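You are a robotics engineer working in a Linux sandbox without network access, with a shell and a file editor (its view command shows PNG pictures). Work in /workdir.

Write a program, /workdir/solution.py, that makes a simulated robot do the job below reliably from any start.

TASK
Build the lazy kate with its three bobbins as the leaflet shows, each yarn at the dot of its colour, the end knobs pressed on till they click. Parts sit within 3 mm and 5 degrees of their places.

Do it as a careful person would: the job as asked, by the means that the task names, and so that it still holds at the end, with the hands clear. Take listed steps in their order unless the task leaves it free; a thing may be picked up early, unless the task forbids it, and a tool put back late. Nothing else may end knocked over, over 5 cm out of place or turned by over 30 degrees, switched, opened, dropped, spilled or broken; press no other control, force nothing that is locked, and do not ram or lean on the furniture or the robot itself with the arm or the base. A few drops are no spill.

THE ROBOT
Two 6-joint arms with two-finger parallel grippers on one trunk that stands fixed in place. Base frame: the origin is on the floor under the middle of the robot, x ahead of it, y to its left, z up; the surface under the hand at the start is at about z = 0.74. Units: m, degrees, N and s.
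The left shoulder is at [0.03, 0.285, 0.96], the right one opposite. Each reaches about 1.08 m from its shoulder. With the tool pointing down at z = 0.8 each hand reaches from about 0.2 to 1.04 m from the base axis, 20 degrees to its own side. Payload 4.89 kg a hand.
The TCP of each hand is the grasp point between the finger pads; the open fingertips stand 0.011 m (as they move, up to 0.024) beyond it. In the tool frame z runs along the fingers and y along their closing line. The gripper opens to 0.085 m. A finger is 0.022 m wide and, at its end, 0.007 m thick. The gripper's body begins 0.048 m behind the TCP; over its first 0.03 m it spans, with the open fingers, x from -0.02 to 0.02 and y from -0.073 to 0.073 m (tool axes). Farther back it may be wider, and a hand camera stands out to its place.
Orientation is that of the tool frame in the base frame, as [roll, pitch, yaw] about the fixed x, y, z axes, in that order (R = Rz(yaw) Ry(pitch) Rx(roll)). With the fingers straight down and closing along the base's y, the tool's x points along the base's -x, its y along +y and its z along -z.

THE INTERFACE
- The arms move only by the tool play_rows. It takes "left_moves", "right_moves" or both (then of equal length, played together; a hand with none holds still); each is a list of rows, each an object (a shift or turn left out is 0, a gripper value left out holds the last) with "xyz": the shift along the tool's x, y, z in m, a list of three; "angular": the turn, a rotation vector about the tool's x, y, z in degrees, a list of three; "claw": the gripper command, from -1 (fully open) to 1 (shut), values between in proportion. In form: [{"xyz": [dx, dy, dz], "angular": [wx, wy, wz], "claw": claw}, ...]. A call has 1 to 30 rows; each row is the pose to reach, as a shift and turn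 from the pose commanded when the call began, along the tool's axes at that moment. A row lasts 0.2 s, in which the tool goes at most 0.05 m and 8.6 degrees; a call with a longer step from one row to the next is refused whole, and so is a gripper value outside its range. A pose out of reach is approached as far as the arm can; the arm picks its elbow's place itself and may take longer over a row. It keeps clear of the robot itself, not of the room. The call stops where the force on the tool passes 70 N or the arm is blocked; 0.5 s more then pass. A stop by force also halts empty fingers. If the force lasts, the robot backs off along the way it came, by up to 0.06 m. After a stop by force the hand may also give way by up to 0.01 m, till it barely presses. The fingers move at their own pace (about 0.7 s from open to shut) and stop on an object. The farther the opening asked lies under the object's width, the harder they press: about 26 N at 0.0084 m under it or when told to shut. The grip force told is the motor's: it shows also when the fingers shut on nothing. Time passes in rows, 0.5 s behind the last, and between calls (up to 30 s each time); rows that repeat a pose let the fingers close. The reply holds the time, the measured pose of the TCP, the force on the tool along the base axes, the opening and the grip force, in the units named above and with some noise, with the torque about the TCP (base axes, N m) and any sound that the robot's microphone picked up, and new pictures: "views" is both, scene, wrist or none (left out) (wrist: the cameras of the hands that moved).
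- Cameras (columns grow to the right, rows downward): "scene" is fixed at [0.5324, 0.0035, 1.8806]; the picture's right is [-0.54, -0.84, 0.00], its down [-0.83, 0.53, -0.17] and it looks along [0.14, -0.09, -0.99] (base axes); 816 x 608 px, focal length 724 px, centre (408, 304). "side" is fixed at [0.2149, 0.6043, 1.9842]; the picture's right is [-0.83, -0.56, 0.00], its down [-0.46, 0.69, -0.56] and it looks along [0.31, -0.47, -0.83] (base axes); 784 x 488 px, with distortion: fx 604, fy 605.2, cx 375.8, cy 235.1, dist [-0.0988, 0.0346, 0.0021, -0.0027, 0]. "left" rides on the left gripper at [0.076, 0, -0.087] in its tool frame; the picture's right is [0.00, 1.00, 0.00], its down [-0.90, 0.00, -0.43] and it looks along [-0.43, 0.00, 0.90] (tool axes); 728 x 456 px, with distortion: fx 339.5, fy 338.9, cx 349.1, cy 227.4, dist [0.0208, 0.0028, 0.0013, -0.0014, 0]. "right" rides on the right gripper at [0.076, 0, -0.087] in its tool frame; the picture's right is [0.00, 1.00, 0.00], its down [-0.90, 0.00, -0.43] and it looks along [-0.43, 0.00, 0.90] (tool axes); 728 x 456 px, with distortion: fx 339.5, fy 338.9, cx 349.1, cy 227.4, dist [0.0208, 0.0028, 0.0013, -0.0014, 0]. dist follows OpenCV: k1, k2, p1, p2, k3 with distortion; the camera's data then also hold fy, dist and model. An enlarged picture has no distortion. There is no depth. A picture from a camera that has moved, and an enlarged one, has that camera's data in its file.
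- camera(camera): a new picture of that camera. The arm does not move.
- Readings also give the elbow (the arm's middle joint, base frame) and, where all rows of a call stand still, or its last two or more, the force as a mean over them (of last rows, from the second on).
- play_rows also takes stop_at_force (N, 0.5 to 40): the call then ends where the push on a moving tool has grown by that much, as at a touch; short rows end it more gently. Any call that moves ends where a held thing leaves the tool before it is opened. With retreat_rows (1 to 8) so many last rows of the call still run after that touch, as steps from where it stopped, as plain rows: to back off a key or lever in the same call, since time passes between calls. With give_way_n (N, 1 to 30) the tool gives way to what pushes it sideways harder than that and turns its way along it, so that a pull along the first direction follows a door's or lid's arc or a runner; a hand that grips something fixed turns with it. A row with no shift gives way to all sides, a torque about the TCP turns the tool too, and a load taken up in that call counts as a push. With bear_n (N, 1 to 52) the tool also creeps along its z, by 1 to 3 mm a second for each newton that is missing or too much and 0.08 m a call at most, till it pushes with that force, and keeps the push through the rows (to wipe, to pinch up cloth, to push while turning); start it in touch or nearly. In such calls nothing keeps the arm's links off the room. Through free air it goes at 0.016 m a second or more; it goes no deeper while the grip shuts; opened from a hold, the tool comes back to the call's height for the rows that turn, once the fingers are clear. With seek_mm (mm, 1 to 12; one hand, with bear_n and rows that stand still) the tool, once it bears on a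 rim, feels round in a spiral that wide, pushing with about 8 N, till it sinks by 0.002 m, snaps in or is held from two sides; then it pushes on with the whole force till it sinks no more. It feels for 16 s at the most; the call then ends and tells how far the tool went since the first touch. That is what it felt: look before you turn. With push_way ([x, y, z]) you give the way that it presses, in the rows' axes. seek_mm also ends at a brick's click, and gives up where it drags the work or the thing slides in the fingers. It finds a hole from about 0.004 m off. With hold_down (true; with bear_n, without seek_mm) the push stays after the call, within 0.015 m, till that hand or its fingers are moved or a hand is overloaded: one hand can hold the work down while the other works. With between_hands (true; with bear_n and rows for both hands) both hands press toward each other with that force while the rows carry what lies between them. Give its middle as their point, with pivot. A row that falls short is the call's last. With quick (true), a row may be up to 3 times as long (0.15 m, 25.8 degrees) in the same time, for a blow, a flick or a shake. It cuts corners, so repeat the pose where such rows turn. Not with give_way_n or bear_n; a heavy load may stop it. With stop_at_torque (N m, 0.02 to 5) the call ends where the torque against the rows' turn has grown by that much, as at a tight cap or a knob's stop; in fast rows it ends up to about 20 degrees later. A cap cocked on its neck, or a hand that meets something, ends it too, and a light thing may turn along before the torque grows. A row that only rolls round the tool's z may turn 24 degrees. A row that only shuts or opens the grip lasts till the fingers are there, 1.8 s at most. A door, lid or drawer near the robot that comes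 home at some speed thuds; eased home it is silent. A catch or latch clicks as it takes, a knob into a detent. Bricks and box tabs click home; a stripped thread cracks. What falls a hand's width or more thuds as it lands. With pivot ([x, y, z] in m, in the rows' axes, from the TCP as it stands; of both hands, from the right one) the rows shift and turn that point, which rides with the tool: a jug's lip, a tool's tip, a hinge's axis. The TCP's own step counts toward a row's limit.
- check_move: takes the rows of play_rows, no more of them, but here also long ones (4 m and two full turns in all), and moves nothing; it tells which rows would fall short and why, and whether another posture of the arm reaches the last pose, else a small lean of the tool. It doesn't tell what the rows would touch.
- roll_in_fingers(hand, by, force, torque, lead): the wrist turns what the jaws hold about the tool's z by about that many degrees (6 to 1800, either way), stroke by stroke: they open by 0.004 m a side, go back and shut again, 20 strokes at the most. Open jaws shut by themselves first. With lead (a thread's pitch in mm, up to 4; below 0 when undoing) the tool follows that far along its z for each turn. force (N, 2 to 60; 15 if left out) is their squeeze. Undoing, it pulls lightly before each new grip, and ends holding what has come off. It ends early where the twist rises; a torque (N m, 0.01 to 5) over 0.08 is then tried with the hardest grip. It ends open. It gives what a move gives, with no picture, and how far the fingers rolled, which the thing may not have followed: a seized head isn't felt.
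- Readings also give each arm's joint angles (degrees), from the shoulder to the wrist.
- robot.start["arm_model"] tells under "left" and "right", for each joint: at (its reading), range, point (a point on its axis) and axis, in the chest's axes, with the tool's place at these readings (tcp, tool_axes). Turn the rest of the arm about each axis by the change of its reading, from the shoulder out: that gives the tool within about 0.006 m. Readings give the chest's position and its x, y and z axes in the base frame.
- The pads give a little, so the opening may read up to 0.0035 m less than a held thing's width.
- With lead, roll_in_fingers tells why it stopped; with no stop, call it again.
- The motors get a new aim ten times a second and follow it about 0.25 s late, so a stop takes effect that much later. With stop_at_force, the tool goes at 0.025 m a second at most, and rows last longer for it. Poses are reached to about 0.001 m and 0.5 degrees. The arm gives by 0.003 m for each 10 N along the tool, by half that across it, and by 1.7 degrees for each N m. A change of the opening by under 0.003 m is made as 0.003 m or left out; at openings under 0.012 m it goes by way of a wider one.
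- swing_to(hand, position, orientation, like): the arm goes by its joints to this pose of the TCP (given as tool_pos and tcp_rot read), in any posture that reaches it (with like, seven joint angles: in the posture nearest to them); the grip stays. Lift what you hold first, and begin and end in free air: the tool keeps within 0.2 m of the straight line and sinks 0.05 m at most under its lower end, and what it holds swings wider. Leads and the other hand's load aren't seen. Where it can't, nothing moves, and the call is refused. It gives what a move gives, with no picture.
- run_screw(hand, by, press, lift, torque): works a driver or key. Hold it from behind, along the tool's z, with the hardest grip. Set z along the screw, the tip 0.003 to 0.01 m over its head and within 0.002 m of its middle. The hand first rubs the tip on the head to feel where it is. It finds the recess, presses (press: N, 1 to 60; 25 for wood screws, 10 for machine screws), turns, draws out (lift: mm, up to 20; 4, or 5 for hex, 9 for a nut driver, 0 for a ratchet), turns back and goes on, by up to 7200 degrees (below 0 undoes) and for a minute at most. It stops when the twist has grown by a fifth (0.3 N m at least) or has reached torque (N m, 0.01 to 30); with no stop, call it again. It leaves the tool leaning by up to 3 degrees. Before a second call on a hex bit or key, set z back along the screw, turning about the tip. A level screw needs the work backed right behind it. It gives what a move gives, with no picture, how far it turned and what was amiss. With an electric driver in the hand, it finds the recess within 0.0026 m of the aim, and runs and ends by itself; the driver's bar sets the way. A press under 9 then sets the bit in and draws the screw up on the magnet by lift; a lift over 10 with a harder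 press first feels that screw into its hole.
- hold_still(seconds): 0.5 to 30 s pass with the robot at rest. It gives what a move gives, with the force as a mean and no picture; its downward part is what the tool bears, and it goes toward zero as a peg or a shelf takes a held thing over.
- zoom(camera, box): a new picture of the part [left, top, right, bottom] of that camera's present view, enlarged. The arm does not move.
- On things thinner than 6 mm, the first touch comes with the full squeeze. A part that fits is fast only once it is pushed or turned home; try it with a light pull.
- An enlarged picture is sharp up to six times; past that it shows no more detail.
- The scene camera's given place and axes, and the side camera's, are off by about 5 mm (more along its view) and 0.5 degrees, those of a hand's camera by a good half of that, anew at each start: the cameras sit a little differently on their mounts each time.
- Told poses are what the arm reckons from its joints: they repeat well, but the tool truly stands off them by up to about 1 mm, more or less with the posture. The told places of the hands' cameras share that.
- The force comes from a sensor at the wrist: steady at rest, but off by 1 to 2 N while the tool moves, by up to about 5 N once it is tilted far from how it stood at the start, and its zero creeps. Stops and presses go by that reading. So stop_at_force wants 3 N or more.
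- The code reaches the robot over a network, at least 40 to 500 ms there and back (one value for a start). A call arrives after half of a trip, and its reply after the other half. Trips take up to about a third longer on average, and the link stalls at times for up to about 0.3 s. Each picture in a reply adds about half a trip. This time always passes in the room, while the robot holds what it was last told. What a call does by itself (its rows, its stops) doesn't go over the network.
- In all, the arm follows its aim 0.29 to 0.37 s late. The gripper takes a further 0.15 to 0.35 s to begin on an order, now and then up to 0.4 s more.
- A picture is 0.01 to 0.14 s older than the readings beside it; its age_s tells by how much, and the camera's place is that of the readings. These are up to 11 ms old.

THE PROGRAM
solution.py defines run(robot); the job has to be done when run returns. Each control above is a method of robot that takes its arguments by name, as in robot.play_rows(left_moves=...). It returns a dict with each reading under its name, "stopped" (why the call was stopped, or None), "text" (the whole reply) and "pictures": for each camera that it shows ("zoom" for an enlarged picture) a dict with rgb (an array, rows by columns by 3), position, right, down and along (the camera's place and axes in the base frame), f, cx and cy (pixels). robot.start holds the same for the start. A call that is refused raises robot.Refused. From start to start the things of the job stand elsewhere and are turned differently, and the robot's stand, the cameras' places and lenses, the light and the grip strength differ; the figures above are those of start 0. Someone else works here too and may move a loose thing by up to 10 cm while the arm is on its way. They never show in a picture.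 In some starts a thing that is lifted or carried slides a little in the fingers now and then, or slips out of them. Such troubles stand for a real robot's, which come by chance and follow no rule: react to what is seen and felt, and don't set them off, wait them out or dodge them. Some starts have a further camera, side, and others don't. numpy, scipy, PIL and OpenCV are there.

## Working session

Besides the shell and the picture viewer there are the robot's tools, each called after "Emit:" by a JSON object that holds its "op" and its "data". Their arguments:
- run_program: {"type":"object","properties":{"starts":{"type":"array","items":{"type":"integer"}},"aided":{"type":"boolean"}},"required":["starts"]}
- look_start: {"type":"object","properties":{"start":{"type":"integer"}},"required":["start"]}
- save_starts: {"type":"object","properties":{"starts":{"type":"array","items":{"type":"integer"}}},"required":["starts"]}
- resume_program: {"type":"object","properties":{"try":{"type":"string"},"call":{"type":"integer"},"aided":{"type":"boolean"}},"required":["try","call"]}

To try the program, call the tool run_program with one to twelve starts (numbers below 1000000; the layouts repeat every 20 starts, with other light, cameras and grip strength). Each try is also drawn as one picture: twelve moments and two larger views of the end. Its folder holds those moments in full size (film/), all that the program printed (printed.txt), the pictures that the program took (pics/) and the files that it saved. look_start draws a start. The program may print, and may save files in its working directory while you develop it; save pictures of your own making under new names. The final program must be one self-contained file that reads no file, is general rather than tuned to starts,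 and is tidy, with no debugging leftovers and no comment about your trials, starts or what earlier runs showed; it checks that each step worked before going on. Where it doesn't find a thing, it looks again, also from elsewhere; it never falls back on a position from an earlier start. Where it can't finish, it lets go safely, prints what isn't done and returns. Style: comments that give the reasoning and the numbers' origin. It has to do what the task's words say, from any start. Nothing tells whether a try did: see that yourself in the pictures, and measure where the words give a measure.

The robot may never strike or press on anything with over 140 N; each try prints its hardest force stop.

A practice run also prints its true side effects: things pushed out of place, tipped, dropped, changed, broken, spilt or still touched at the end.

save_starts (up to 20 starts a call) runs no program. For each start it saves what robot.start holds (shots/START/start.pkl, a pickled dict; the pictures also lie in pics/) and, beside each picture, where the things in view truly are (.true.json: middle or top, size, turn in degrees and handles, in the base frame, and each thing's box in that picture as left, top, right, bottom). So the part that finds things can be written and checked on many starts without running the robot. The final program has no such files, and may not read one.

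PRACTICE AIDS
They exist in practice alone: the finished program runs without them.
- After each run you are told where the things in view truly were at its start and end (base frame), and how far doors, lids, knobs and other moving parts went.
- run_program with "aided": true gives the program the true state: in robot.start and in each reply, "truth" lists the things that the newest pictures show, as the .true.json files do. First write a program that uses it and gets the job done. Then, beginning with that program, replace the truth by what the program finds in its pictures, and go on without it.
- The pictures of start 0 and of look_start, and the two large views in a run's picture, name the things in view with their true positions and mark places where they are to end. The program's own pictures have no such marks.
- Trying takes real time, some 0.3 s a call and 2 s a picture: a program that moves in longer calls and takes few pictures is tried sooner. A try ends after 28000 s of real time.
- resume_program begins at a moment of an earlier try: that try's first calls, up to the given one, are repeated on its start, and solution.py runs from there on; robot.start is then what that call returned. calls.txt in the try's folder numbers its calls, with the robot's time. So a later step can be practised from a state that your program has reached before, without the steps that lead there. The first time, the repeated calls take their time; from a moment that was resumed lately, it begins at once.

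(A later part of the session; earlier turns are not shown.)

```bash
cd /workdir && cat src/c_view.py
```

```text
# ------------------------------------------------------------------ seeing

class View:
    """A picture with its camera. mount corrects the told camera pose."""

    def __init__(self, picture, mount=Pose()):
        self.rgb = np.ascontiguousarray(picture["rgb"], np.float32)
        axes = np.array([picture["right"], picture["down"], picture["along"]], float).T
        self.told = Pose(picture["position"], Rotation.from_matrix(axes).as_matrix())
        self.camera = self.told * mount
        self.focal = np.array([picture["f"], picture.get("fy", picture["f"])], float)
        self.centre = np.array([picture["cx"], picture["cy"]], float) - 0.5     # told from the first pixel's corner
        self.dist = picture.get("dist")
        self.size = np.array(self.rgb.shape[1::-1])
        self.blockers = []      # (shape, pose) of what may hide the thing looked at
        self._blurred = {}

    def project(self, points, camera=None):
        camera = camera or self.camera
        q = (np.asarray(points, float) - camera.p) @ camera.R
        depth = np.maximum(q[..., 2], 1e-3)
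        x, y = np.clip(q[..., 0] / depth, -2, 2), np.clip(q[..., 1] / depth, -2, 2)
        if self.dist is not None:
            k1, k2, p1, p2, k3 = self.dist
            r = x * x + y * y
            gain = 1 + r * (k1 + r * (k2 + r * k3))
            x, y = x * gain + 2 * p1 * x * y + p2 * (r + 2 * x * x), y * gain + p1 * (r + 2 * y * y) + 2 * p2 * x * y
        return np.stack([x, y], -1) * self.focal + self.centre

    def contains(self, pixels, margin=3):
        return np.all((pixels >= margin) & (pixels <= self.size - 1 - margin), axis=-1)

    def pixel_size(self, point):
        return float((point - self.camera.p) @ self.camera.axis / self.focal[0])

    def at_height(self, point, z):
        """Where the line of sight through point (or each of several) meets the level z."""
        ray = point - self.camera.p
        return self.camera.p + ray * (z - self.camera.p[2]) / ray[..., 2:]

    def hidden(self, points, blockers=None):
        """Whether a blocker (taken as its enclosing box) lies between the camera and each point."""
        hidden = np.zeros(points.shape[:-1], bool)
        for shape, pose in self.blockers if blockers is None else blockers:
            back = pose.inverse()
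            eye = back(self.camera.p) - shape.middle
            rays = back(points) - shape.middle - eye + 1e-12
            a, b = (-shape.half - eye) / rays, (shape.half - eye) / rays
            enter, leave = np.minimum(a, b).max(-1), np.maximum(a, b).min(-1)
            hidden |= (enter < leave) & (enter < 1) & (leave > 0)
        return hidden

    def change_since(self, before):
        """The picture divided by an earlier one from the same place, so that only what has changed has edges."""
        change = copy.copy(self)
        change.rgb, change._blurred = 125 * (self.rgb + DARK) / (before.rgb + DARK) - DARK, {}
        return change

    def blurred(self, sigma):
        if sigma not in self._blurred:
            self._blurred = {sigma: cv2.GaussianBlur(self.rgb, (0, 0), sigma) + DARK}       # only the last is kept
        return self._blurred[sigma]

    @staticmethod
    def sample(image, pixels):
        flat = np.asarray(pixels, np.float32).reshape(-1, 2)
        padded = np.pad(flat, ((0, -len(flat) % 1024), (0, 0))).reshape(-1, 1024, 2)
        values = cv2.remap(image, padded, None, cv2.INTER_LINEAR, borderMode=cv2.BORDER_REPLICATE)
        return values.reshape(-1, *image.shape[2:])[:len(flat)].reshape(*pixels.shape[:-1], *image.shape[2:])

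    def edges_of(self, shape, pose):
        """The shape's visible edge points (own axes), their pixels and their normals in the picture."""
        points, tangents = shape.outline(pose.inverse()(self.camera.p), self.pixel_size(pose.p) < FINE_PIXEL)
        pixels = self.project(pose(points))
        along = unit(self.project(pose(points + tangents * 1e-4)) - pixels)
        keep = self.contains(pixels) & ~self.hidden(pose(points))
        return points[keep], pixels[keep], along[keep][:, ::-1] * [1, -1]

    def scores(self, shape, pose, shifts, sigma):
        """How well the picture's edges follow the outline (0 to 1), for each shift of the pose."""
        points, _, normals = self.edges_of(shape, pose)
        if len(points) < 8:
            return np.zeros(len(shifts))
        thin = slice(None, None, 1 + len(points) // 160)
        points, normals = points[thin], normals[thin]
        image, scores = self.blurred(sigma), []
        for first in range(0, len(shifts), 256):        # in batches, to keep the arrays small
            pixels = self.project(pose(points) + shifts[first:first + 256, None])
            across, along = [np.linalg.norm(np.log(self.sample(image, pixels + way) / self.sample(image, pixels - way)), axis=-1)
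                             for way in (sigma * normals, sigma * normals[:, ::-1] * [1, -1])]
            # Texture and crossing edges change the picture along the outline too, and so earn nothing.
            scores.append(np.mean((across - along) / (across + along + EDGE_STEP) * self.contains(pixels), axis=1))
        return np.concatenate(scores)

    def match(self, shape, pose, reach, sigma):
        """For each outline point the nearest clear edge within reach pixels across it, with a weight."""
        points, pixels, normals = self.edges_of(shape, pose)
        if len(points) == 0:
            return points, pixels, normals, np.zeros(0)
        offsets = np.arange(-reach - 1.5, reach + 1.6, 0.5)
        line = pixels[:, None] + offsets[:, None] * normals[:, None]
        side = normals[:, None, ::-1] * [1, -1]
        profile = sum(self.sample(self.blurred(sigma), line + side * k * sigma) for k in (-1.5, 0, 1.5)) / 3
        profile /= profile.mean(axis=1, keepdims=True)      # an edge counts alike in light and shade
        slope = np.linalg.norm(profile[:, 4:] - profile[:, :-4], axis=-1) * sigma
        left, middle, right = slope[:, :-2], slope[:, 1:-1], slope[:, 2:]
        offsets = offsets[3:-3]
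        clear = (middle >= left) & (middle > right)
        strength = clear * middle ** 2 / (middle ** 2 + EDGE_STEP ** 2)
        best = np.arange(len(points)), np.argmax(strength * np.exp(-(offsets / reach) ** 2), axis=1)
        fine = 0.25 * (left[best] - right[best]) / np.minimum(left[best] - 2 * middle[best] + right[best], -1e-9)
        return points, pixels + (offsets[best[1]] + np.clip(fine, -0.5, 0.5))[:, None] * normals, normals, strength[best]


DARK = 25               # added to a picture, so that grain in the dark is no large relative change
EDGE_STEP = 0.08        # a relative change of colour well above the grain: about 5 % in each channel
FINE_PIXEL = 0.22 * MM  # with pixels under this, both edges of a 0.8 mm chamfer show apart


def grid(span, step, axes=((1, 0, 0), (0, 1, 0))):
    """All shifts up to span (one for all, or one for each axis) along the axes."""
    ticks = [np.arange(-int(s / step), int(s / step) + 1) * step for s in np.broadcast_to(span, len(axes))]
    return np.stack(np.meshgrid(*ticks), -1).reshape(-1, len(axes)) @ np.array(axes, float)


def search(views, shape, poses, shifts, step):
    """The best of the poses under the best of the shifts, which lie step apart; and its score."""
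    best = None
    for pose in poses:
        score = np.mean([view.scores(shape, pose, shifts, round(max(0.7, 0.6 * step / view.pixel_size(pose.p)), 1))
                         for view in views], axis=0)
        if best is None or score.max() > best[1]:
            best = pose.shifted(shifts[score.argmax()]), float(score.max())
    return best


def misfit(view, matches, pose, camera=None):
    points, pixels, normals, _ = matches
    return np.sum((view.project(pose(points), camera) - pixels) * normals, axis=1)


def refine(views, shape, pose, doubt, reaches=(4, 3, 2, 1.5, 1.5), prior=None):
    """Fit the outline to the edges. doubt: how far (3 x m, 3 x degrees) the prior pose may be off.

    Returns the pose and the share of its outline that lies on edges."""
    prior = prior or pose
    doubt = np.array(doubt, float) * np.repeat([1, np.radians(1)], 3) + 1e-7
    share = 0.0
    for reach in reaches:
        matches = [view.match(shape, pose, reach, max(0.7, reach / 4)) for view in views]
        clear = np.concatenate([m[3] for m in matches])
        if len(clear) < 8:
            return pose, 0.0

        def errors(trial):
            return np.concatenate([misfit(view, m, trial) for view, m in zip(views, matches)])

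        for _ in range(3):
            error = errors(pose)
            slopes = np.stack([(errors(pose.nudged(d * 1e-5)) - error) / 1e-5 for d in np.eye(6)], 1) * doubt
            # Neighbouring points err together, so each counts as if it were good to 2 pixels only.
            weight = clear / (1 + (3 * error / reach) ** 2) / 2 ** 2
            off = prior.offset_to(pose) / doubt
            pose = pose.nudged(-doubt * np.linalg.solve(slopes.T * weight @ slopes + np.eye(6), slopes.T @ (weight * error) + off))
        pixel = np.concatenate([np.full(len(m[3]), view.pixel_size(pose.p)) for view, m in zip(views, matches)])
        share = float(np.mean(clear * (abs(errors(pose)) < np.maximum(1, 0.25 * MM / pixel))))
    return pose, share


def agreement(views, shape, pose):
    """The outline's score in the view that bears it out least, on a scale (0.25 mm) that is alike for all fits."""
    return float(min(view.scores(shape, pose, np.zeros((1, 3)), round(max(0.8, 0.25 * MM / view.pixel_size(pose.p)), 1))[0]
                     for view in views))


def fit(views, shape, poses, shifts, step, doubt):
    """Search, then refine. Returns the pose and its agreement with the pictures."""
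    pose, _ = search(views, shape, poses, shifts, step)
    reach = max(3, 1.2 * step / min(view.pixel_size(pose.p) for view in views))
    pose, _ = refine(views, shape, pose, doubt, np.geomspace(reach, 1.5, 5).round(1))
    return pose, agreement(views, shape, pose)


def tint_of(rgb):
    """Log red/green, log blue/green and log brightness."""
    log = np.log(rgb + 6)       # lifted, so that grain in the dark is no colour
    return np.stack([log[..., 0] - log[..., 1], log[..., 2] - log[..., 1], log.mean(-1)], -1)


def streak(view, rod):
    """A lying rod's two ends, seen on the level of its guessed middle, and how thick each of them looks.

    Its flanks mirror the ground, so it has no outline to fit. But its back differs from what lies 6 mm to either side."""
    lengthwise, sideways, best = np.arange(-115, 116) * MM, np.arange(-60, 61) * MM / 2, None
    for by in np.arange(-9, 9.1, 0.5):
        along, across, _ = turn(UP, heading(rod.pose.axis) + by).T
        points = rod.middle + lengthwise[:, None, None] * along + sideways[:, None] * across
        strip = tint_of(view.sample(view.blurred(1), view.project(points))) * [1, 1, 0.4]      # shade counts less than colour
        ridge = np.maximum(0, np.sum((strip[:, 12:-12] - strip[:, :-24]) * (strip[:, 12:-12] - strip[:, 24:]), axis=-1))
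        # The rod is the run along which a narrow band gains the most over a middling value.
        gain = np.cumsum(cv2.blur(ridge / (ridge + EDGE_STEP ** 2), (7, 1)) - 0.4, axis=0)
        run = gain - np.minimum.accumulate(gain)
        if best is None or run.max() > best[0]:
            last, column = np.unravel_index(run.argmax(), run.shape)
            first = gain[:last + 1, column].argmin()
            best = run.max(), points[[first, last], column + 12], strip[first:last, column:column + 25]
    _, ends, strip = best
    if len(strip) < 100:
        raise Setback("the rod is not where it was")

    def thickness(rows):
        """Across the thin end, the shaft's pattern shows at three quarters of its width."""
        end, shaft, ticks = np.median(rows[10:22], axis=0), np.median(rows[30:42], axis=0), np.arange(-12, 13)
        thin, thick = [min(np.sum(np.diff(end.T - [np.interp(ticks / scale + shift, ticks, channel) for channel in shaft.T]) ** 2)
                           for shift in np.arange(-1.5, 1.6, 0.25)) for scale in (0.75, 1)]
        return np.log(thin / thick)

    return ends, [thickness(strip), thickness(strip[::-1])]
```

```bash
cd /workdir && cat src/d_survey.py
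```

```text
# --------------------------------------------------------------- surveying

# Tints are (log red/green, log blue/green, log brightness) less the table's own, which takes
# out each camera's colour cast and exposure. Mean and spread, as sampled from pictures.
TINTS = {
    "table": ((0, 0, 0), (0.05, 0.07, 0.25)),
    "shadow": ((0.03, 0, -0.6), (0.06, 0.09, 0.25)),
    "teal": ((-0.33, 0.38, -0.05), (0.06, 0.07, 0.25)),
    "cherry": ((0.22, -0.11, -0.05), (0.07, 0.1, 0.25)),
    "walnut": ((0.14, 0.08, -0.38), (0.07, 0.09, 0.2)),
    "maple": ((-0.09, 0.08, 0.35), (0.05, 0.07, 0.15)),
    "black": ((-0.2, 0.33, -0.85), (0.12, 0.1, 0.25)),
    "white": ((-0.22, 0.34, 0.5), (0.07, 0.08, 0.2)),
    "red": ((1.05, 0.37, -0.65), (0.3, 0.15, 0.35)),
    "yellow": ((-0.03, -1.0, -0.2), (0.1, 0.3, 0.35)),
    "blue": ((-0.75, 1.05, -0.45), (0.18, 0.22, 0.35)),
}
COLOURS = {"base": "cherry", "bar": "cherry", "thick tray": "teal", "thin tray": "teal", "washer": "black",
           "whorl": "walnut", "flange": "maple", "knob": "white", "rod": "steel", **{yarn + " core": yarn for yarn in YARNS}}

TABLE_LEVEL = 0.74          # as the task tells; measured again on the base
PLAUSIBLE = 0.1             # the score from which a patch is worth a closer look; parts in plain view have 0.3 to 0.6
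CELL = 2.5 * MM
CELLS = np.stack(np.meshgrid(np.arange(0.36, 1.12, CELL), np.arange(-0.72, 0.7, CELL),
                             TABLE_LEVEL + 0.025, indexing="ij"), -1)[:, :, 0]      # all that the hands reach


def grown(mask, cells):
    return cv2.dilate(mask.astype(np.uint8), cv2.getStructuringElement(cv2.MORPH_ELLIPSE, (2 * cells + 1,) * 2)) > 0


def stencil(mask):
    """Weights that give 1 for a patch of just this shape: colour inside counts for it, colour round it against."""
    rim = grown(mask, 4) & ~grown(mask, 1)
    return (mask / max(mask.sum(), 1) - 0.6 * rim / max(rim.sum(), 1)).astype(np.float32)


class Chart:
    """A picture redrawn as a plan of the table, with each cell's chance of having each colour."""

    def __init__(self, view):
        self.view = view
        self.pixels = view.project(CELLS)
        self.seen = view.contains(self.pixels) & ~view.hidden(CELLS)
        tints = tint_of(view.sample(view.blurred(0.7), self.pixels) - DARK)
        warm = tints[self.seen & (tints[..., 1] < -0.2)][::7]
        table = np.median(warm, axis=0) if len(warm) else np.zeros(3)
        for _ in range(8):      # the table's tint is the commonest of the warm ones
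            weight = np.exp(-np.sum(((warm - table) / TINTS["table"][1]) ** 2, -1) / 2) + 1e-12
            table = weight @ warm / weight.sum() if len(warm) else table
        odds = {name: (1 + np.sum(((tints - table - mean) / spread) ** 2, -1) / 6) ** -4.5
                for name, (mean, spread) in TINTS.items()}
        total = sum(odds.values()) + 1e-3       # with a little left for "none of these"
        self.chance = {name: (odd / total * self.seen).astype(np.float32) for name, odd in odds.items()}
        # A lying rod mirrors the ceiling. That makes a thin bluish-bright streak in the colour of what it lies on.
        blue = np.log(view.sample(view.blurred(0.7), self.pixels)[..., 2])
        ground = sum(self.chance[name] for name in ("table", "shadow", "teal", "cherry"))
        bright = cv2.morphologyEx(blue, cv2.MORPH_TOPHAT, np.ones((5, 5))) / 0.2
        gap = cv2.morphologyEx(ground, cv2.MORPH_BLACKHAT, np.ones((9, 9)), borderValue=0)
        self.chance["steel"] = np.clip(bright, 0, 1) * np.clip(gap, 0, 1)

    def cell_of(self, points):
        """The (row, column) behind or in front of which the camera sees each point."""
        return (self.view.at_height(points, CELLS[0, 0, 2]) - CELLS[0, 0])[..., :2] / CELL

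    def cover(self, thing, corner, size):
        """Which cells of a window the thing covers in the picture."""
        hull = cv2.convexHull(((self.cell_of(thing.hull) - corner)[:, ::-1] * 16).astype(np.int32))
        return cv2.fillPoly(np.zeros(size, np.uint8), [hull], 255, cv2.LINE_AA, shift=4) > 200

    def erase(self, thing, margin=2, colours=None):
        covered = grown(self.cover(thing, 0, self.seen.shape), margin)
        for colour in colours or self.chance:
            self.chance[colour][covered] = 0

    def overlay(self, thing, slack):
        """The thing shifted by up to slack cells so that it covers its colour best, scored by that."""
        cells = self.cell_of(thing.hull)
        corner = cells.min(0).astype(int) - 5
        size = cells.max(0).astype(int) + 6 - corner
        rows, columns = [np.clip(np.arange(c - slack, c + s + slack), 0, n - 1) for c, s, n in zip(corner, size, self.seen.shape)]
        fill = cv2.matchTemplate(self.chance[COLOURS[thing.name]][np.ix_(rows, columns)],
                                 stencil(self.cover(thing, corner, size)), cv2.TM_CCORR)
        shift = (np.array(np.unravel_index(fill.argmax(), fill.shape)) - slack) * CELL
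        return Thing(thing.name, thing.pose.shifted([*shift, 0]), float(fill.max()))

    def peaks(self, name, count, colour=None):
        """Up to count places (point, heading, score) where a patch has this thing's footprint, and its colour or the given one."""
        shape = SHAPES[name]
        cells = int(np.linalg.norm(shape.half) / CELL) + 5
        ticks = np.arange(-cells, cells + 1) * CELL
        around = np.stack(np.meshgrid(ticks, ticks, 0, indexing="ij"), -1)[:, :, 0]
        fill, best, found = 0, 0, []
        for yaw in range(0, 180, 3 if shape is ROD else 5 if isinstance(shape, Board) else 180):
            footprint = shape.distance(around @ (lying(yaw) if shape is ROD else turn(UP, yaw)) + shape.middle) < 0
            turned = cv2.filter2D(self.chance[colour or COLOURS[name]], -1, stencil(footprint), borderType=cv2.BORDER_CONSTANT)
            fill, best = np.maximum(turned, fill), np.where(turned > fill, yaw, best)
        while len(found) < count and fill.max() > 0.15:
            at = np.unravel_index(fill.argmax(), fill.shape)
            found.append((CELLS[at], best[at], float(fill[at])))
            fill[np.linalg.norm(CELLS - CELLS[at], axis=-1) < 0.9 * max(shape.width, shape.height)] = 0
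        return found

    def leaflet(self, level):
        """The leaflet stands behind the work, on the near edge of the largest white patch."""
        white = (self.chance["white"] > 0.5) & (CELLS[..., 0] > 0.7)
        count, labels, stats, _ = cv2.connectedComponentsWithStats(
            cv2.morphologyEx(white.astype(np.uint8), cv2.MORPH_CLOSE, np.ones((3, 3))))
        if count < 2 or stats[1:, cv2.CC_STAT_AREA].max() * CELL ** 2 < 0.004:
            return None
        patch = CELLS[labels == 1 + stats[1:, cv2.CC_STAT_AREA].argmax()]
        hull = cv2.approxPolyDP(cv2.convexHull(patch[:, :2].astype(np.float32)), 5 * MM, True)[:, 0]
        near = np.argmin(np.roll(hull, -1, axis=0)[:, 1] - hull[:, 1])      # the hull runs anticlockwise
        left, right = [self.view.at_height(np.r_[hull[i % len(hull)], patch[0, 2]], level) for i in (near, near + 1)]
        R = turn(UP, heading(right - left)) @ turn([1, 0, 0], LEAFLET_LEAN)
        return Thing("leaflet", Pose((left + right) / 2 + R[:, 1] * LEAFLET.half[1], R))


def resting(shape, R, point, floor):
    """The pose of orientation R that has the shape's middle over point and its lowest part on floor."""
    if isinstance(shape, Board):
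        drop = abs(R[2]) @ shape.half
    else:
        drop = abs(R[2, 2]) * shape.half[2] + np.hypot(*R[2, :2]) * shape.radius
    return Pose(np.r_[point[:2], floor + drop] - R @ shape.middle, R)


def lying(yaw):
    """On its side, with its top toward yaw."""
    return turn(UP, yaw) @ turn([0, 1, 0], 90)


def distinct(things, least):
    """Those of the things that score more than least and do not overlap a better one, the best first."""
    kept = []
    for thing in sorted(things, key=lambda thing: -thing.score):
        if thing.score > least and all(other.distance(thing.middle) > 10 * MM for other in kept):
            kept.append(thing)
    return kept


class Table:
    """What is known to stand where."""

    def __init__(self):
        self.level = TABLE_LEVEL
        self.base = None
        self.leaflet = None
        self.trays = []
        self.loose = []
        self.visited = []       # the loose things that a hand has gone to in vain
        self.built = {}         # (name, place): pose in the base's axes

    def kate(self):
        return [Thing("base", self.base)] + [Thing(name, self.base * pose) for (name, _), pose in self.built.items()]

    def things(self):
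        return self.kate() + self.trays + self.loose + [Thing("table", Pose(self.level * UP))] + [self.leaflet] * bool(self.leaflet)

    def floors(self, point, doubt):
        """The levels on which a thing that is within doubt of point may rest."""
        levels, on_table = [], True
        for board in self.trays + ([Thing("base", self.base)] if self.base else []):
            gap = outside(abs(board.pose.inverse()(point) - board.shape.middle)[:2] - board.shape.half[:2])
            levels += [self.level + board.shape.height] * int(gap < doubt)
            on_table &= gap > -doubt
        return levels + [self.level] * int(on_table)

    def missing(self, name):
        return (1 if name == "bar" or name.endswith("core") else 3) - sum(built == name for built, _ in self.built)

    def lacks(self, name, least):
        """Whether fewer such parts are seen, with more than this score, than are still to be built in."""
        return sum(thing.name == name and thing.score > least for thing in self.loose) < self.missing(name)

    def add(self, thing, place):
        self.built[thing.name, place] = self.base.inverse() * thing.pose
        self.loose = [other for other in self.loose if self.missing(other.name) and thing.distance(other.middle) > 0]

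    def visit(self, name):
        """Take the likeliest such part off the list. Each visit in vain halves a place's chance.

        One that has fallen on the base goes first, before the next parts shut it in."""
        def chance(thing):
            visits = sum(old.name == name and old.distance(thing.middle) < 5 * MM for old in self.visited)
            return thing.score / 2 ** visits * (3 if self.floors(thing.middle, 0) == [self.level + BASE.height] else 1)

        thing = max([thing for thing in self.loose if thing.name == name], key=chance, default=None)
        if thing:
            self.loose.remove(thing)
            self.visited.append(thing)
        return thing

    def find(self, chart, name, count, least=PLAUSIBLE):
        """The best count patches of this thing's colour whose edges fit its shape too."""
        view, shape, found = chart.view, SHAPES[name], []
        for point, yaw, _ in chart.peaks(name, count + 2):
            if isinstance(shape, Board):
                turns = [turn(UP, yaw + by + half) for by in (-3, -1.5, 0, 1.5, 3) for half in (0, 180)[:1 + (shape is BASE)]]
            else:
                turns = [np.eye(3)] + [lying(yaw) for yaw in range(0, 180, 12) if shape is CORE]
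            loose = shape not in (BASE, THICK_TRAY, THIN_TRAY)
            guesses = []
            for R, floor in itertools.product(turns, self.floors(point, 40 * MM) if loose else [self.level]):
                middle = view.at_height(point, resting(shape, R, point, floor)(shape.middle)[2])
                guess = chart.overlay(Thing(name, resting(shape, R, middle, floor)), 8)
                guess.score -= 0.2 * (loose and floor not in self.floors(guess.middle, 2 * MM))
                guesses.append(guess)
            fill = max(guess.score for guess in guesses)
            step = max(MM, view.pixel_size(point))
            pose, score = search([view], shape, [g.pose for g in guesses if g.score > fill - 0.06], grid(5 * MM, step), step)
            pose, _ = refine([view], shape, pose, [2 * MM, 2 * MM, 0, 0, 0, 4], (2, 1.5, 1.5))
            found.append(Thing(name, pose, score * fill))
        return distinct(found, least)[:count]

    def find_rods(self, chart):
        """Lying rods show as streaks. Standing, they have no colour of their own: the tray's sockets say where to look
        for them, and as the tray looks alike when turned half round, the edges seen there say on which side first."""
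        view, shape, rods = chart.view, rod_top(ROD.height - SOCKET_DEPTH), []
        for point, yaw, score in chart.peaks("rod", self.missing("rod")):
            floor = max(self.floors(point, 0), default=self.level)
            if score > 0.3:
                rods.append(Thing("rod", resting(ROD, lying(yaw), view.at_height(point, floor + ROD.radius), floor), score))
        if len(rods) == self.missing("rod"):
            return rods
        for tray, half in itertools.product([tray for tray in self.trays if tray.shape is THICK_TRAY], (0, 180)):
            poses = [Pose(socket + UP * shape.height) for socket in (tray.pose * Pose(R=turn(UP, half)))(SOCKETS)]
            step = view.pixel_size(poses[0].p) / 2
            scores = [search([view], shape, [pose], grid(3 * MM, step), step)[1] for pose in poses]
            rods += [Thing("rod", pose, (2 * score + max(scores)) / 3) for pose, score in zip(poses, scores)]
        return rods

    def find_fallen(self, chart, before, name):
        """A fallen disc may end shaded and foreshortened, but it has changed the picture since before."""
        view, shape, found = chart.view.change_since(before), SHAPES[name], []
        # The grain changes a picture by up to 15 %. Where it is bare now, a part has only been taken away.
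        changed = np.clip(np.linalg.norm(np.log(view.sample(view.blurred(0.7), chart.pixels) / 125), axis=-1) / 0.15 - 1, 0, 1)
        chart.chance["new"] = changed * (chart.seen - chart.chance["table"] - chart.chance["teal"])
        for thing in self.kate()[1:] + self.loose:
            chart.erase(thing, 1, ["new"])
        for point, _, fill in chart.peaks(name, 3, "new"):
            floor = max(self.floors(point, 0), default=self.level)
            found.append(Thing(name, resting(shape, np.eye(3), view.at_height(point, floor + shape.height), floor), 0.6 * fill))

        # Leaning on a board's side, it may be lost in the bobbins' shadows. So its outline is sought along all sides.
        for board, side, tilt in itertools.product(self.trays + self.kate()[:1], range(4), np.radians(range(35, 90, 5))):
            # Its rim stands on the table, and its underside or its upper rim touches the board.
            rim = min(board.shape.height / np.tan(tilt), shape.width * np.cos(tilt))
            out = rim - shape.radius * np.cos(tilt) + shape.height / 2 * np.sin(tilt)
            if out > 0:     # or it would tip onto the board
                frame, (across, along) = board.pose * Pose(board.shape.middle, turn(UP, 90 * side)), np.roll(board.shape.half[:2], side)
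                pose = resting(shape, frame.R @ turn([0, 1, 0], np.degrees(tilt)), frame([across + out, 0, 0]), self.level)
                step = view.pixel_size(pose.p)
                found.append(Thing(name, *search([view], shape, [pose], grid([2 * step, along], step, frame.R.T[:2]), step)))
        return distinct(found, 0.27)[:self.missing(name)]       # other changes score up to 0.25

    def find_base(self, chart):
        """Take the chart's word for the base where that is unknown or no longer fits its known place."""
        step = chart.view.pixel_size(CELLS[150, 280])

        def score(pose):
            return search([chart.view], BASE, [pose], grid(4 * MM, step), step)[1]

        for found in self.find(chart, "base", 1, 0 if self.built else PLAUSIBLE):       # the bobbins cover much of its colour
            if self.base is None:
                self.base = found.pose
            elif np.linalg.norm(found.middle - self.base(BASE.middle)) > 8 * MM and score(found.pose) > score(self.base):
                R = found.pose.R @ turn(UP, 0 if found.pose.R[:, 0] @ self.base.R[:, 0] > 0 else 180)
                self.base = resting(BASE, R, found.middle, self.level)

    def free_spots(self, near):
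        """Points between the trays and the base, where there is surely table, the nearest first."""
        corners = np.concatenate([thing.hull[:, :2] for thing in self.trays + self.kate()[:1]])
        outline = cv2.convexHull(corners.astype(np.float32))
        spots = [spot for spot in CELLS[::8, ::8].reshape(-1, 3) if cv2.pointPolygonTest(outline, tuple(spot[:2]), True) > 35 * MM]
        return sorted(spots, key=lambda spot: np.linalg.norm(spot[:2] - near))

    def open_way(self, thing, yaws):
        """The level direction, of those with these headings, in which the thing gets best clear of its neighbours."""
        others = [other for other in self.things() if other.hull[:, 2].max() > thing.middle[2]]

        def room(way):
            gaps = [min([other.distance(thing.hull + way * far * MM).min() for other in others] + [30 * MM]) for far in (15, 30, 50)]
            return sum(gaps) + MM * way @ unit(self.base.p - thing.middle)      # all else alike, away from the table's edges

        return max((turn(UP, yaw)[:, 0] for yaw in yaws), key=room)

    def survey(self, chart):
        """Replace what is known by what the chart shows, as far as it sees."""
        def out_of_sight(things):
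            return [thing for thing in things if not chart.view.contains(chart.view.project(thing.middle), 20)]

        self.trays, self.loose = out_of_sight(self.trays), out_of_sight(self.loose)
        self.leaflet = chart.leaflet(self.level) or self.leaflet
        self.supplement(chart, PARTS)

    def supplement(self, chart, names):
        """Add the trays and the named parts, where the chart shows one that is not yet known."""
        self.leaflet = self.leaflet or chart.leaflet(self.level)
        if self.leaflet:
            chart.erase(self.leaflet, 4)
        for name in ("thick tray", "thin tray"):
            if all(tray.name != name for tray in self.trays):
                self.trays += self.find(chart, name, 1)
        base, *built = self.kate()
        chart.erase(base, colours=["cherry"])
        for thing in built:
            chart.erase(thing)
        for name in filter(self.missing, names):
            self.note(self.find_rods(chart) if name == "rod" else self.find(chart, name, self.missing(name)))

    def note(self, found):
        self.loose += [thing for thing in found
                       if all(other.distance(thing.middle) > 10 * MM for other in self.loose if other.name == thing.name)]
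```

```bash
cd /workdir && cat src/e_hand.py
```

```text
# ------------------------------------------------------------------ moving

FULL_OPEN = 85 * MM
CAMERA_AT = np.array([76, 0, -87]) * MM     # the hand camera in the tool frame
FAST = 45 * MM                              # a row's length in free air; 50 mm are allowed
STRETCH = 0.79                              # from the second joint to the fourth; 0.817 with a straight elbow (arm_model)


def pointing_down(yaw, lean=0):
    """At yaw 0 the fingers close along y and the camera is on the robot's side. A lean above 0 lifts that side."""
    return turn(UP, yaw) @ turn([0, 1, 0], lean) @ np.diag([-1.0, 1.0, -1.0])


def camera_on(point, R, distance, off):
    """The tool pose of orientation R whose camera sees point from distance, off degrees from the tool's z."""
    ray = np.array([-np.sin(np.radians(off)), 0, np.cos(np.radians(off))])
    return Pose(point - R @ (CAMERA_AT + distance * ray), R)


def tip_reach(opening):
    """How far the fingertips stand beyond the TCP: they ride on 57 mm links, 11 mm out when open, 24 when shut."""
    return 0.024 - 0.057 + np.sqrt(0.057 ** 2 - (opening / 2 - 0.006) ** 2)


def pressing(point, yaw, lean):
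    """The tool's pose in which the shut fingertips, or their lower edge if they lean, are at point."""
    R = pointing_down(yaw, lean)
    return Pose(point - R @ [-11 * MM * np.sign(lean), 0, tip_reach(0)], R)


@functools.lru_cache(maxsize=None)
def gripper(millimetres):
    """The gripper at this opening, as boxes (the camera's first) and as points on them, in the tool frame.

    The spans (mm) are the task's figures, filled in from pictures of the hand."""
    gap, tip = millimetres / 2, tip_reach(millimetres * MM) / MM
    spans = [((62, 100), (-14, 14), (-118, -80)), ((-56, -31), (-18, 18), (-124, -80)),
             ((-42, 42), (-42, 42), (-300, -95)), ((-20, 20), (-73, 73), (-100, -48))]
    for side in (-1, 1):
        spans += [((-11, 11), (side * gap, side * (gap + 7.5)), (tip - 38, tip)),
                  ((-9, 9), (side * (gap + 7.5), side * (gap + 15)), (tip - 42, tip - 6)),
                  ((-18, 18), (side * gap, side * (gap + 38)), (tip - 65, tip - 41))]
    boxes, points = [], []
    for span in np.sort(spans):
        size = np.ptp(span, axis=1)
        boxes.append((Board(size), Pose(np.r_[span[:2].mean(axis=1), span[2, 1]] * MM)))
        lattice = np.array(list(itertools.product(*[np.linspace(*ends, min(8, 2 + int(s / 6))) for ends, s in zip(span, size)])))
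        points.append(lattice[np.any(np.isclose(lattice[..., None], span), axis=(1, 2))] * MM)
    return boxes, np.concatenate(points)


def clearance(tool, opening, things):
    """The least gap between the gripper, on its way straight down to this pose, and those things that reach up to it."""
    boxes, points = gripper(round(opening / MM))
    points, gaps, hulls = tool(points), [], []
    for thing in things:
        top = thing.hull[:, 2].max()
        rises = np.arange(0, top - points[:, 2].min() - 1.5 * MM, 8 * MM)[:, None, None] * UP      # heights are good to 1.5 mm
        if len(rises):
            gaps.append(thing.distance(points[points[:, 2] < top + 10 * MM] + rises).min())
            hulls += list(tool.inverse()(thing.hull - rises))
    return min(gaps + [box.distance(np.concatenate(hulls) - at.p).min() for box, at in boxes]) if gaps else 1.0


class Load(Thing):
    """A thing in the fingers, placed in the tool frame."""

    def __init__(self, name, pose):
        super().__init__(name, pose)
        self.foot = pose(-self.shape.height * UP)
        self.tilt = angle_between(pose.axis, -UP)

    @classmethod
    def taken(cls, thing, tool):
        """The flat pads centre the thing, and square it to their closing line."""
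        pose = tool.inverse() * thing.pose
        axis = unit(pose.axis * [1, 0, 1])
        if thing.shape is CORE and axis[2] > 0:     # either end will do as its top
            axis = -axis
        R = np.column_stack([np.cross([0, 1, 0], axis), [0, 1, 0], axis])
        return cls(thing.name, Pose(pose(thing.shape.middle) * [1, 0, 1] - R @ thing.shape.middle, R))

    def upright(self, yaw):
        """The tool's orientation, about yaw, in which the load stands upright."""
        R = pointing_down(yaw)
        return swing(R @ self.pose.axis, UP) @ R

    def level(self, yaw):
        """The tool's orientation, about yaw, in which the load lies level."""
        R = pointing_down(yaw)
        return swing(R @ self.pose.axis, R @ self.pose.axis * [1, 1, 0]) @ R

    def over(self, point, yaw):
        """The tool's pose in which the load stands upright with its lower end at point."""
        R = self.upright(yaw)
        return Pose(point - R @ self.foot, R)


class Hand:
    def __init__(self, robot, side):
        self.robot, self.side = robot, side
        self.outward = 1 if side == "left" else -1
        self.shoulder = np.array([0.06, 0.42 * self.outward, 0.96])     # where the first two joints' axes cross
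        self.clicks = 0
        self.read(robot.start)
        self.aim = self.pose        # the commanded pose, from which rows are reckoned
        self.lens = View(robot.start["pictures"][side])
        self.eye = self.pose.inverse() * self.lens.told
        self.mount = Pose()
        self.load = None

    def read(self, reply):
        self.reply = reply
        self.pose = Pose(reply[self.side + "_tool_pos"],
                         Rotation.from_euler("xyz", reply[self.side + "_tcp_rot"], degrees=True).as_matrix())
        self.opening = reply[self.side + "_width"]
        self.clicks += sum(line.startswith("heard") and ("snap" in line or "click" in line) for line in reply["text"].splitlines())

    def rows_to(self, targets, step):
        """Poses that lead from the aim through the targets, 8 degrees and a step (one, or one a target) apart at most."""
        poses, last = [], self.aim
        for target, step in zip(targets, np.broadcast_to(step, len(targets))):
            six = last.offset_to(target)
            count = int(np.ceil(max(np.linalg.norm(six[:3]) / step, np.degrees(np.linalg.norm(six[3:])) / 8, 1e-6)))
            poses += [last.nudged(six * k / count) for k in range(1, count + 1)]
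            last = target
        return poses

    def row(self, pose):
        relative = self.aim.inverse() * pose
        return {"xyz": relative.p.tolist(), "angular": Rotation.from_matrix(relative.R).as_rotvec(degrees=True).tolist()}

    def move(self, *targets, step=FAST, opening=None, **feel):
        """Go through the targets, and come to rest. With options to feel its way by, the move may end early."""
        poses = self.rows_to(targets, step)
        poses += poses[-1:] * (not feel)
        for first in range(0, len(poses), 30):
            part = poses[first:first + 30]
            rows = [self.row(pose) for pose in part]
            if opening is not None:
                rows[0]["claw"] = float(np.clip(1 - 2 * opening / FULL_OPEN, -1, 1))
            self.read(self.robot.play_rows(**{self.side + "_moves": rows}, **feel))
            self.aim = part[-1]
            if self.reply["stopped"]:
                break
        # The arm's own aim shifts unseen where it stops or falls short, so ours is drawn toward the readings.
        error = self.aim.offset_to(self.pose)
        astray = self.reply["stopped"] or np.linalg.norm(error[:3]) > 8 * MM or np.linalg.norm(error[3:]) > np.radians(2)
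        self.aim = self.pose if astray else self.aim.nudged(0.4 * error)
        if self.load and not self.grips(self.load.shape):
            lost, self.load = self.load, None
            raise Setback(f"the {lost.name} has left the fingers")
        if astray and not feel:
            raise Setback(f"the {self.side} arm did not arrive: {self.reply['stopped']}")

    def grips(self, shape):
        """Whether the opening fits the shape; pads and rubber give by a few millimetres."""
        return -2.5 * MM < shape.width - self.opening < (10 * MM if shape is WASHER else 4 * MM)

    def burden(self):
        """At rest: the upward force on the tool, and the torque about the fingers' closing line."""
        self.read(self.robot.hold_still(seconds=0.6))
        return np.array([self.reply[self.side + "_force"][2], self.reply[self.side + "_wrist_torque"] @ self.pose.R[:, 1]])

    def line_up(self, target, point, within):
        """Steer out what joint friction leaves between a point of the tool and its place in target.

        The tool sinks 2 mm with each correction, so that no joint has to reverse for the way down."""
        for _ in range(4):
            error = (self.pose * Pose(point)).offset_to(target * Pose(point)) * [1, 1, 0, 1, 1, 1]
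            if np.linalg.norm(error[:2]) < within and abs(error[5]) < within / 0.1:
                break
            self.move((self.aim * Pose(point)).nudged(0.7 * error).raised(-2 * MM) * Pose(-point))

    def overreach(self, pose):
        """By how much the arm would be stretched too far. The lengths are those of arm_model.

        The arm folds in an upright plane that passes 134 mm outside the wrist, and the 100 mm link
        between its fourth joint and the wrist lies in that plane, square to the tool."""
        wrist = pose([0, 0, -0.242]) - self.shoulder
        ahead = np.sqrt(max(wrist[0] ** 2 + wrist[1] ** 2 - 0.134 ** 2, 1e-6))
        way = turn(UP, heading(wrist) + self.outward * np.degrees(np.arctan2(0.134, ahead)))[:, 0]
        link = 0.1 * unit([-pose.axis[2], pose.axis @ way])
        return max(0, ahead - link[0] - np.sqrt(max(STRETCH ** 2 - (wrist[2] - link[1]) ** 2, 0)))

    def within_reach(self, pose):
        """The pose, drawn in level toward the shoulder as far as need be."""
        return pose.shifted(unit((self.shoulder - pose([0, 0, -0.242])) * [1, 1, 0]) * self.overreach(pose))

    def reaches(self, pose):
        return self.overreach(pose) < 30 * MM and "fall short" not in self.robot.check_move(**{self.side + "_moves": [self.row(pose)]})["text"]

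    def carried(self):
        return Thing(self.load.name, self.pose * self.load.pose)

    def look(self, points=None, margin=0, at_load=False):
        """A picture: the whole view, or the part round these points, at most six times enlarged."""
        if points is None:
            picture = self.robot.camera(camera=self.side)["pictures"][self.side]
        else:
            camera = self.pose * self.eye * self.mount
            ways = np.vstack([camera.R.T[:2], -camera.R.T[:2]])
            pixels = self.lens.project(np.reshape(points, (-1, 1, 3)) + margin * ways, camera).reshape(-1, 2)
            pixels = np.clip(pixels, 0, self.lens.size)
            half = self.lens.size * np.clip(np.max(np.ptp(pixels, axis=0) / self.lens.size), 1 / 6, 0.98) / 2
            middle = np.clip((pixels.min(0) + pixels.max(0)) / 2, half, self.lens.size - half)
            picture = self.robot.zoom(camera=self.side, box=np.r_[middle - half, middle + half].tolist())["pictures"]["zoom"]
        view = View(picture, self.mount)
        view.blockers = [(box, self.pose * at) for box, at in gripper(round(self.opening / MM))[0][4 if at_load else 1:]]
        if self.load and not at_load:
            view.blockers.append((self.load.shape, self.carried().pose))
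        return view
```

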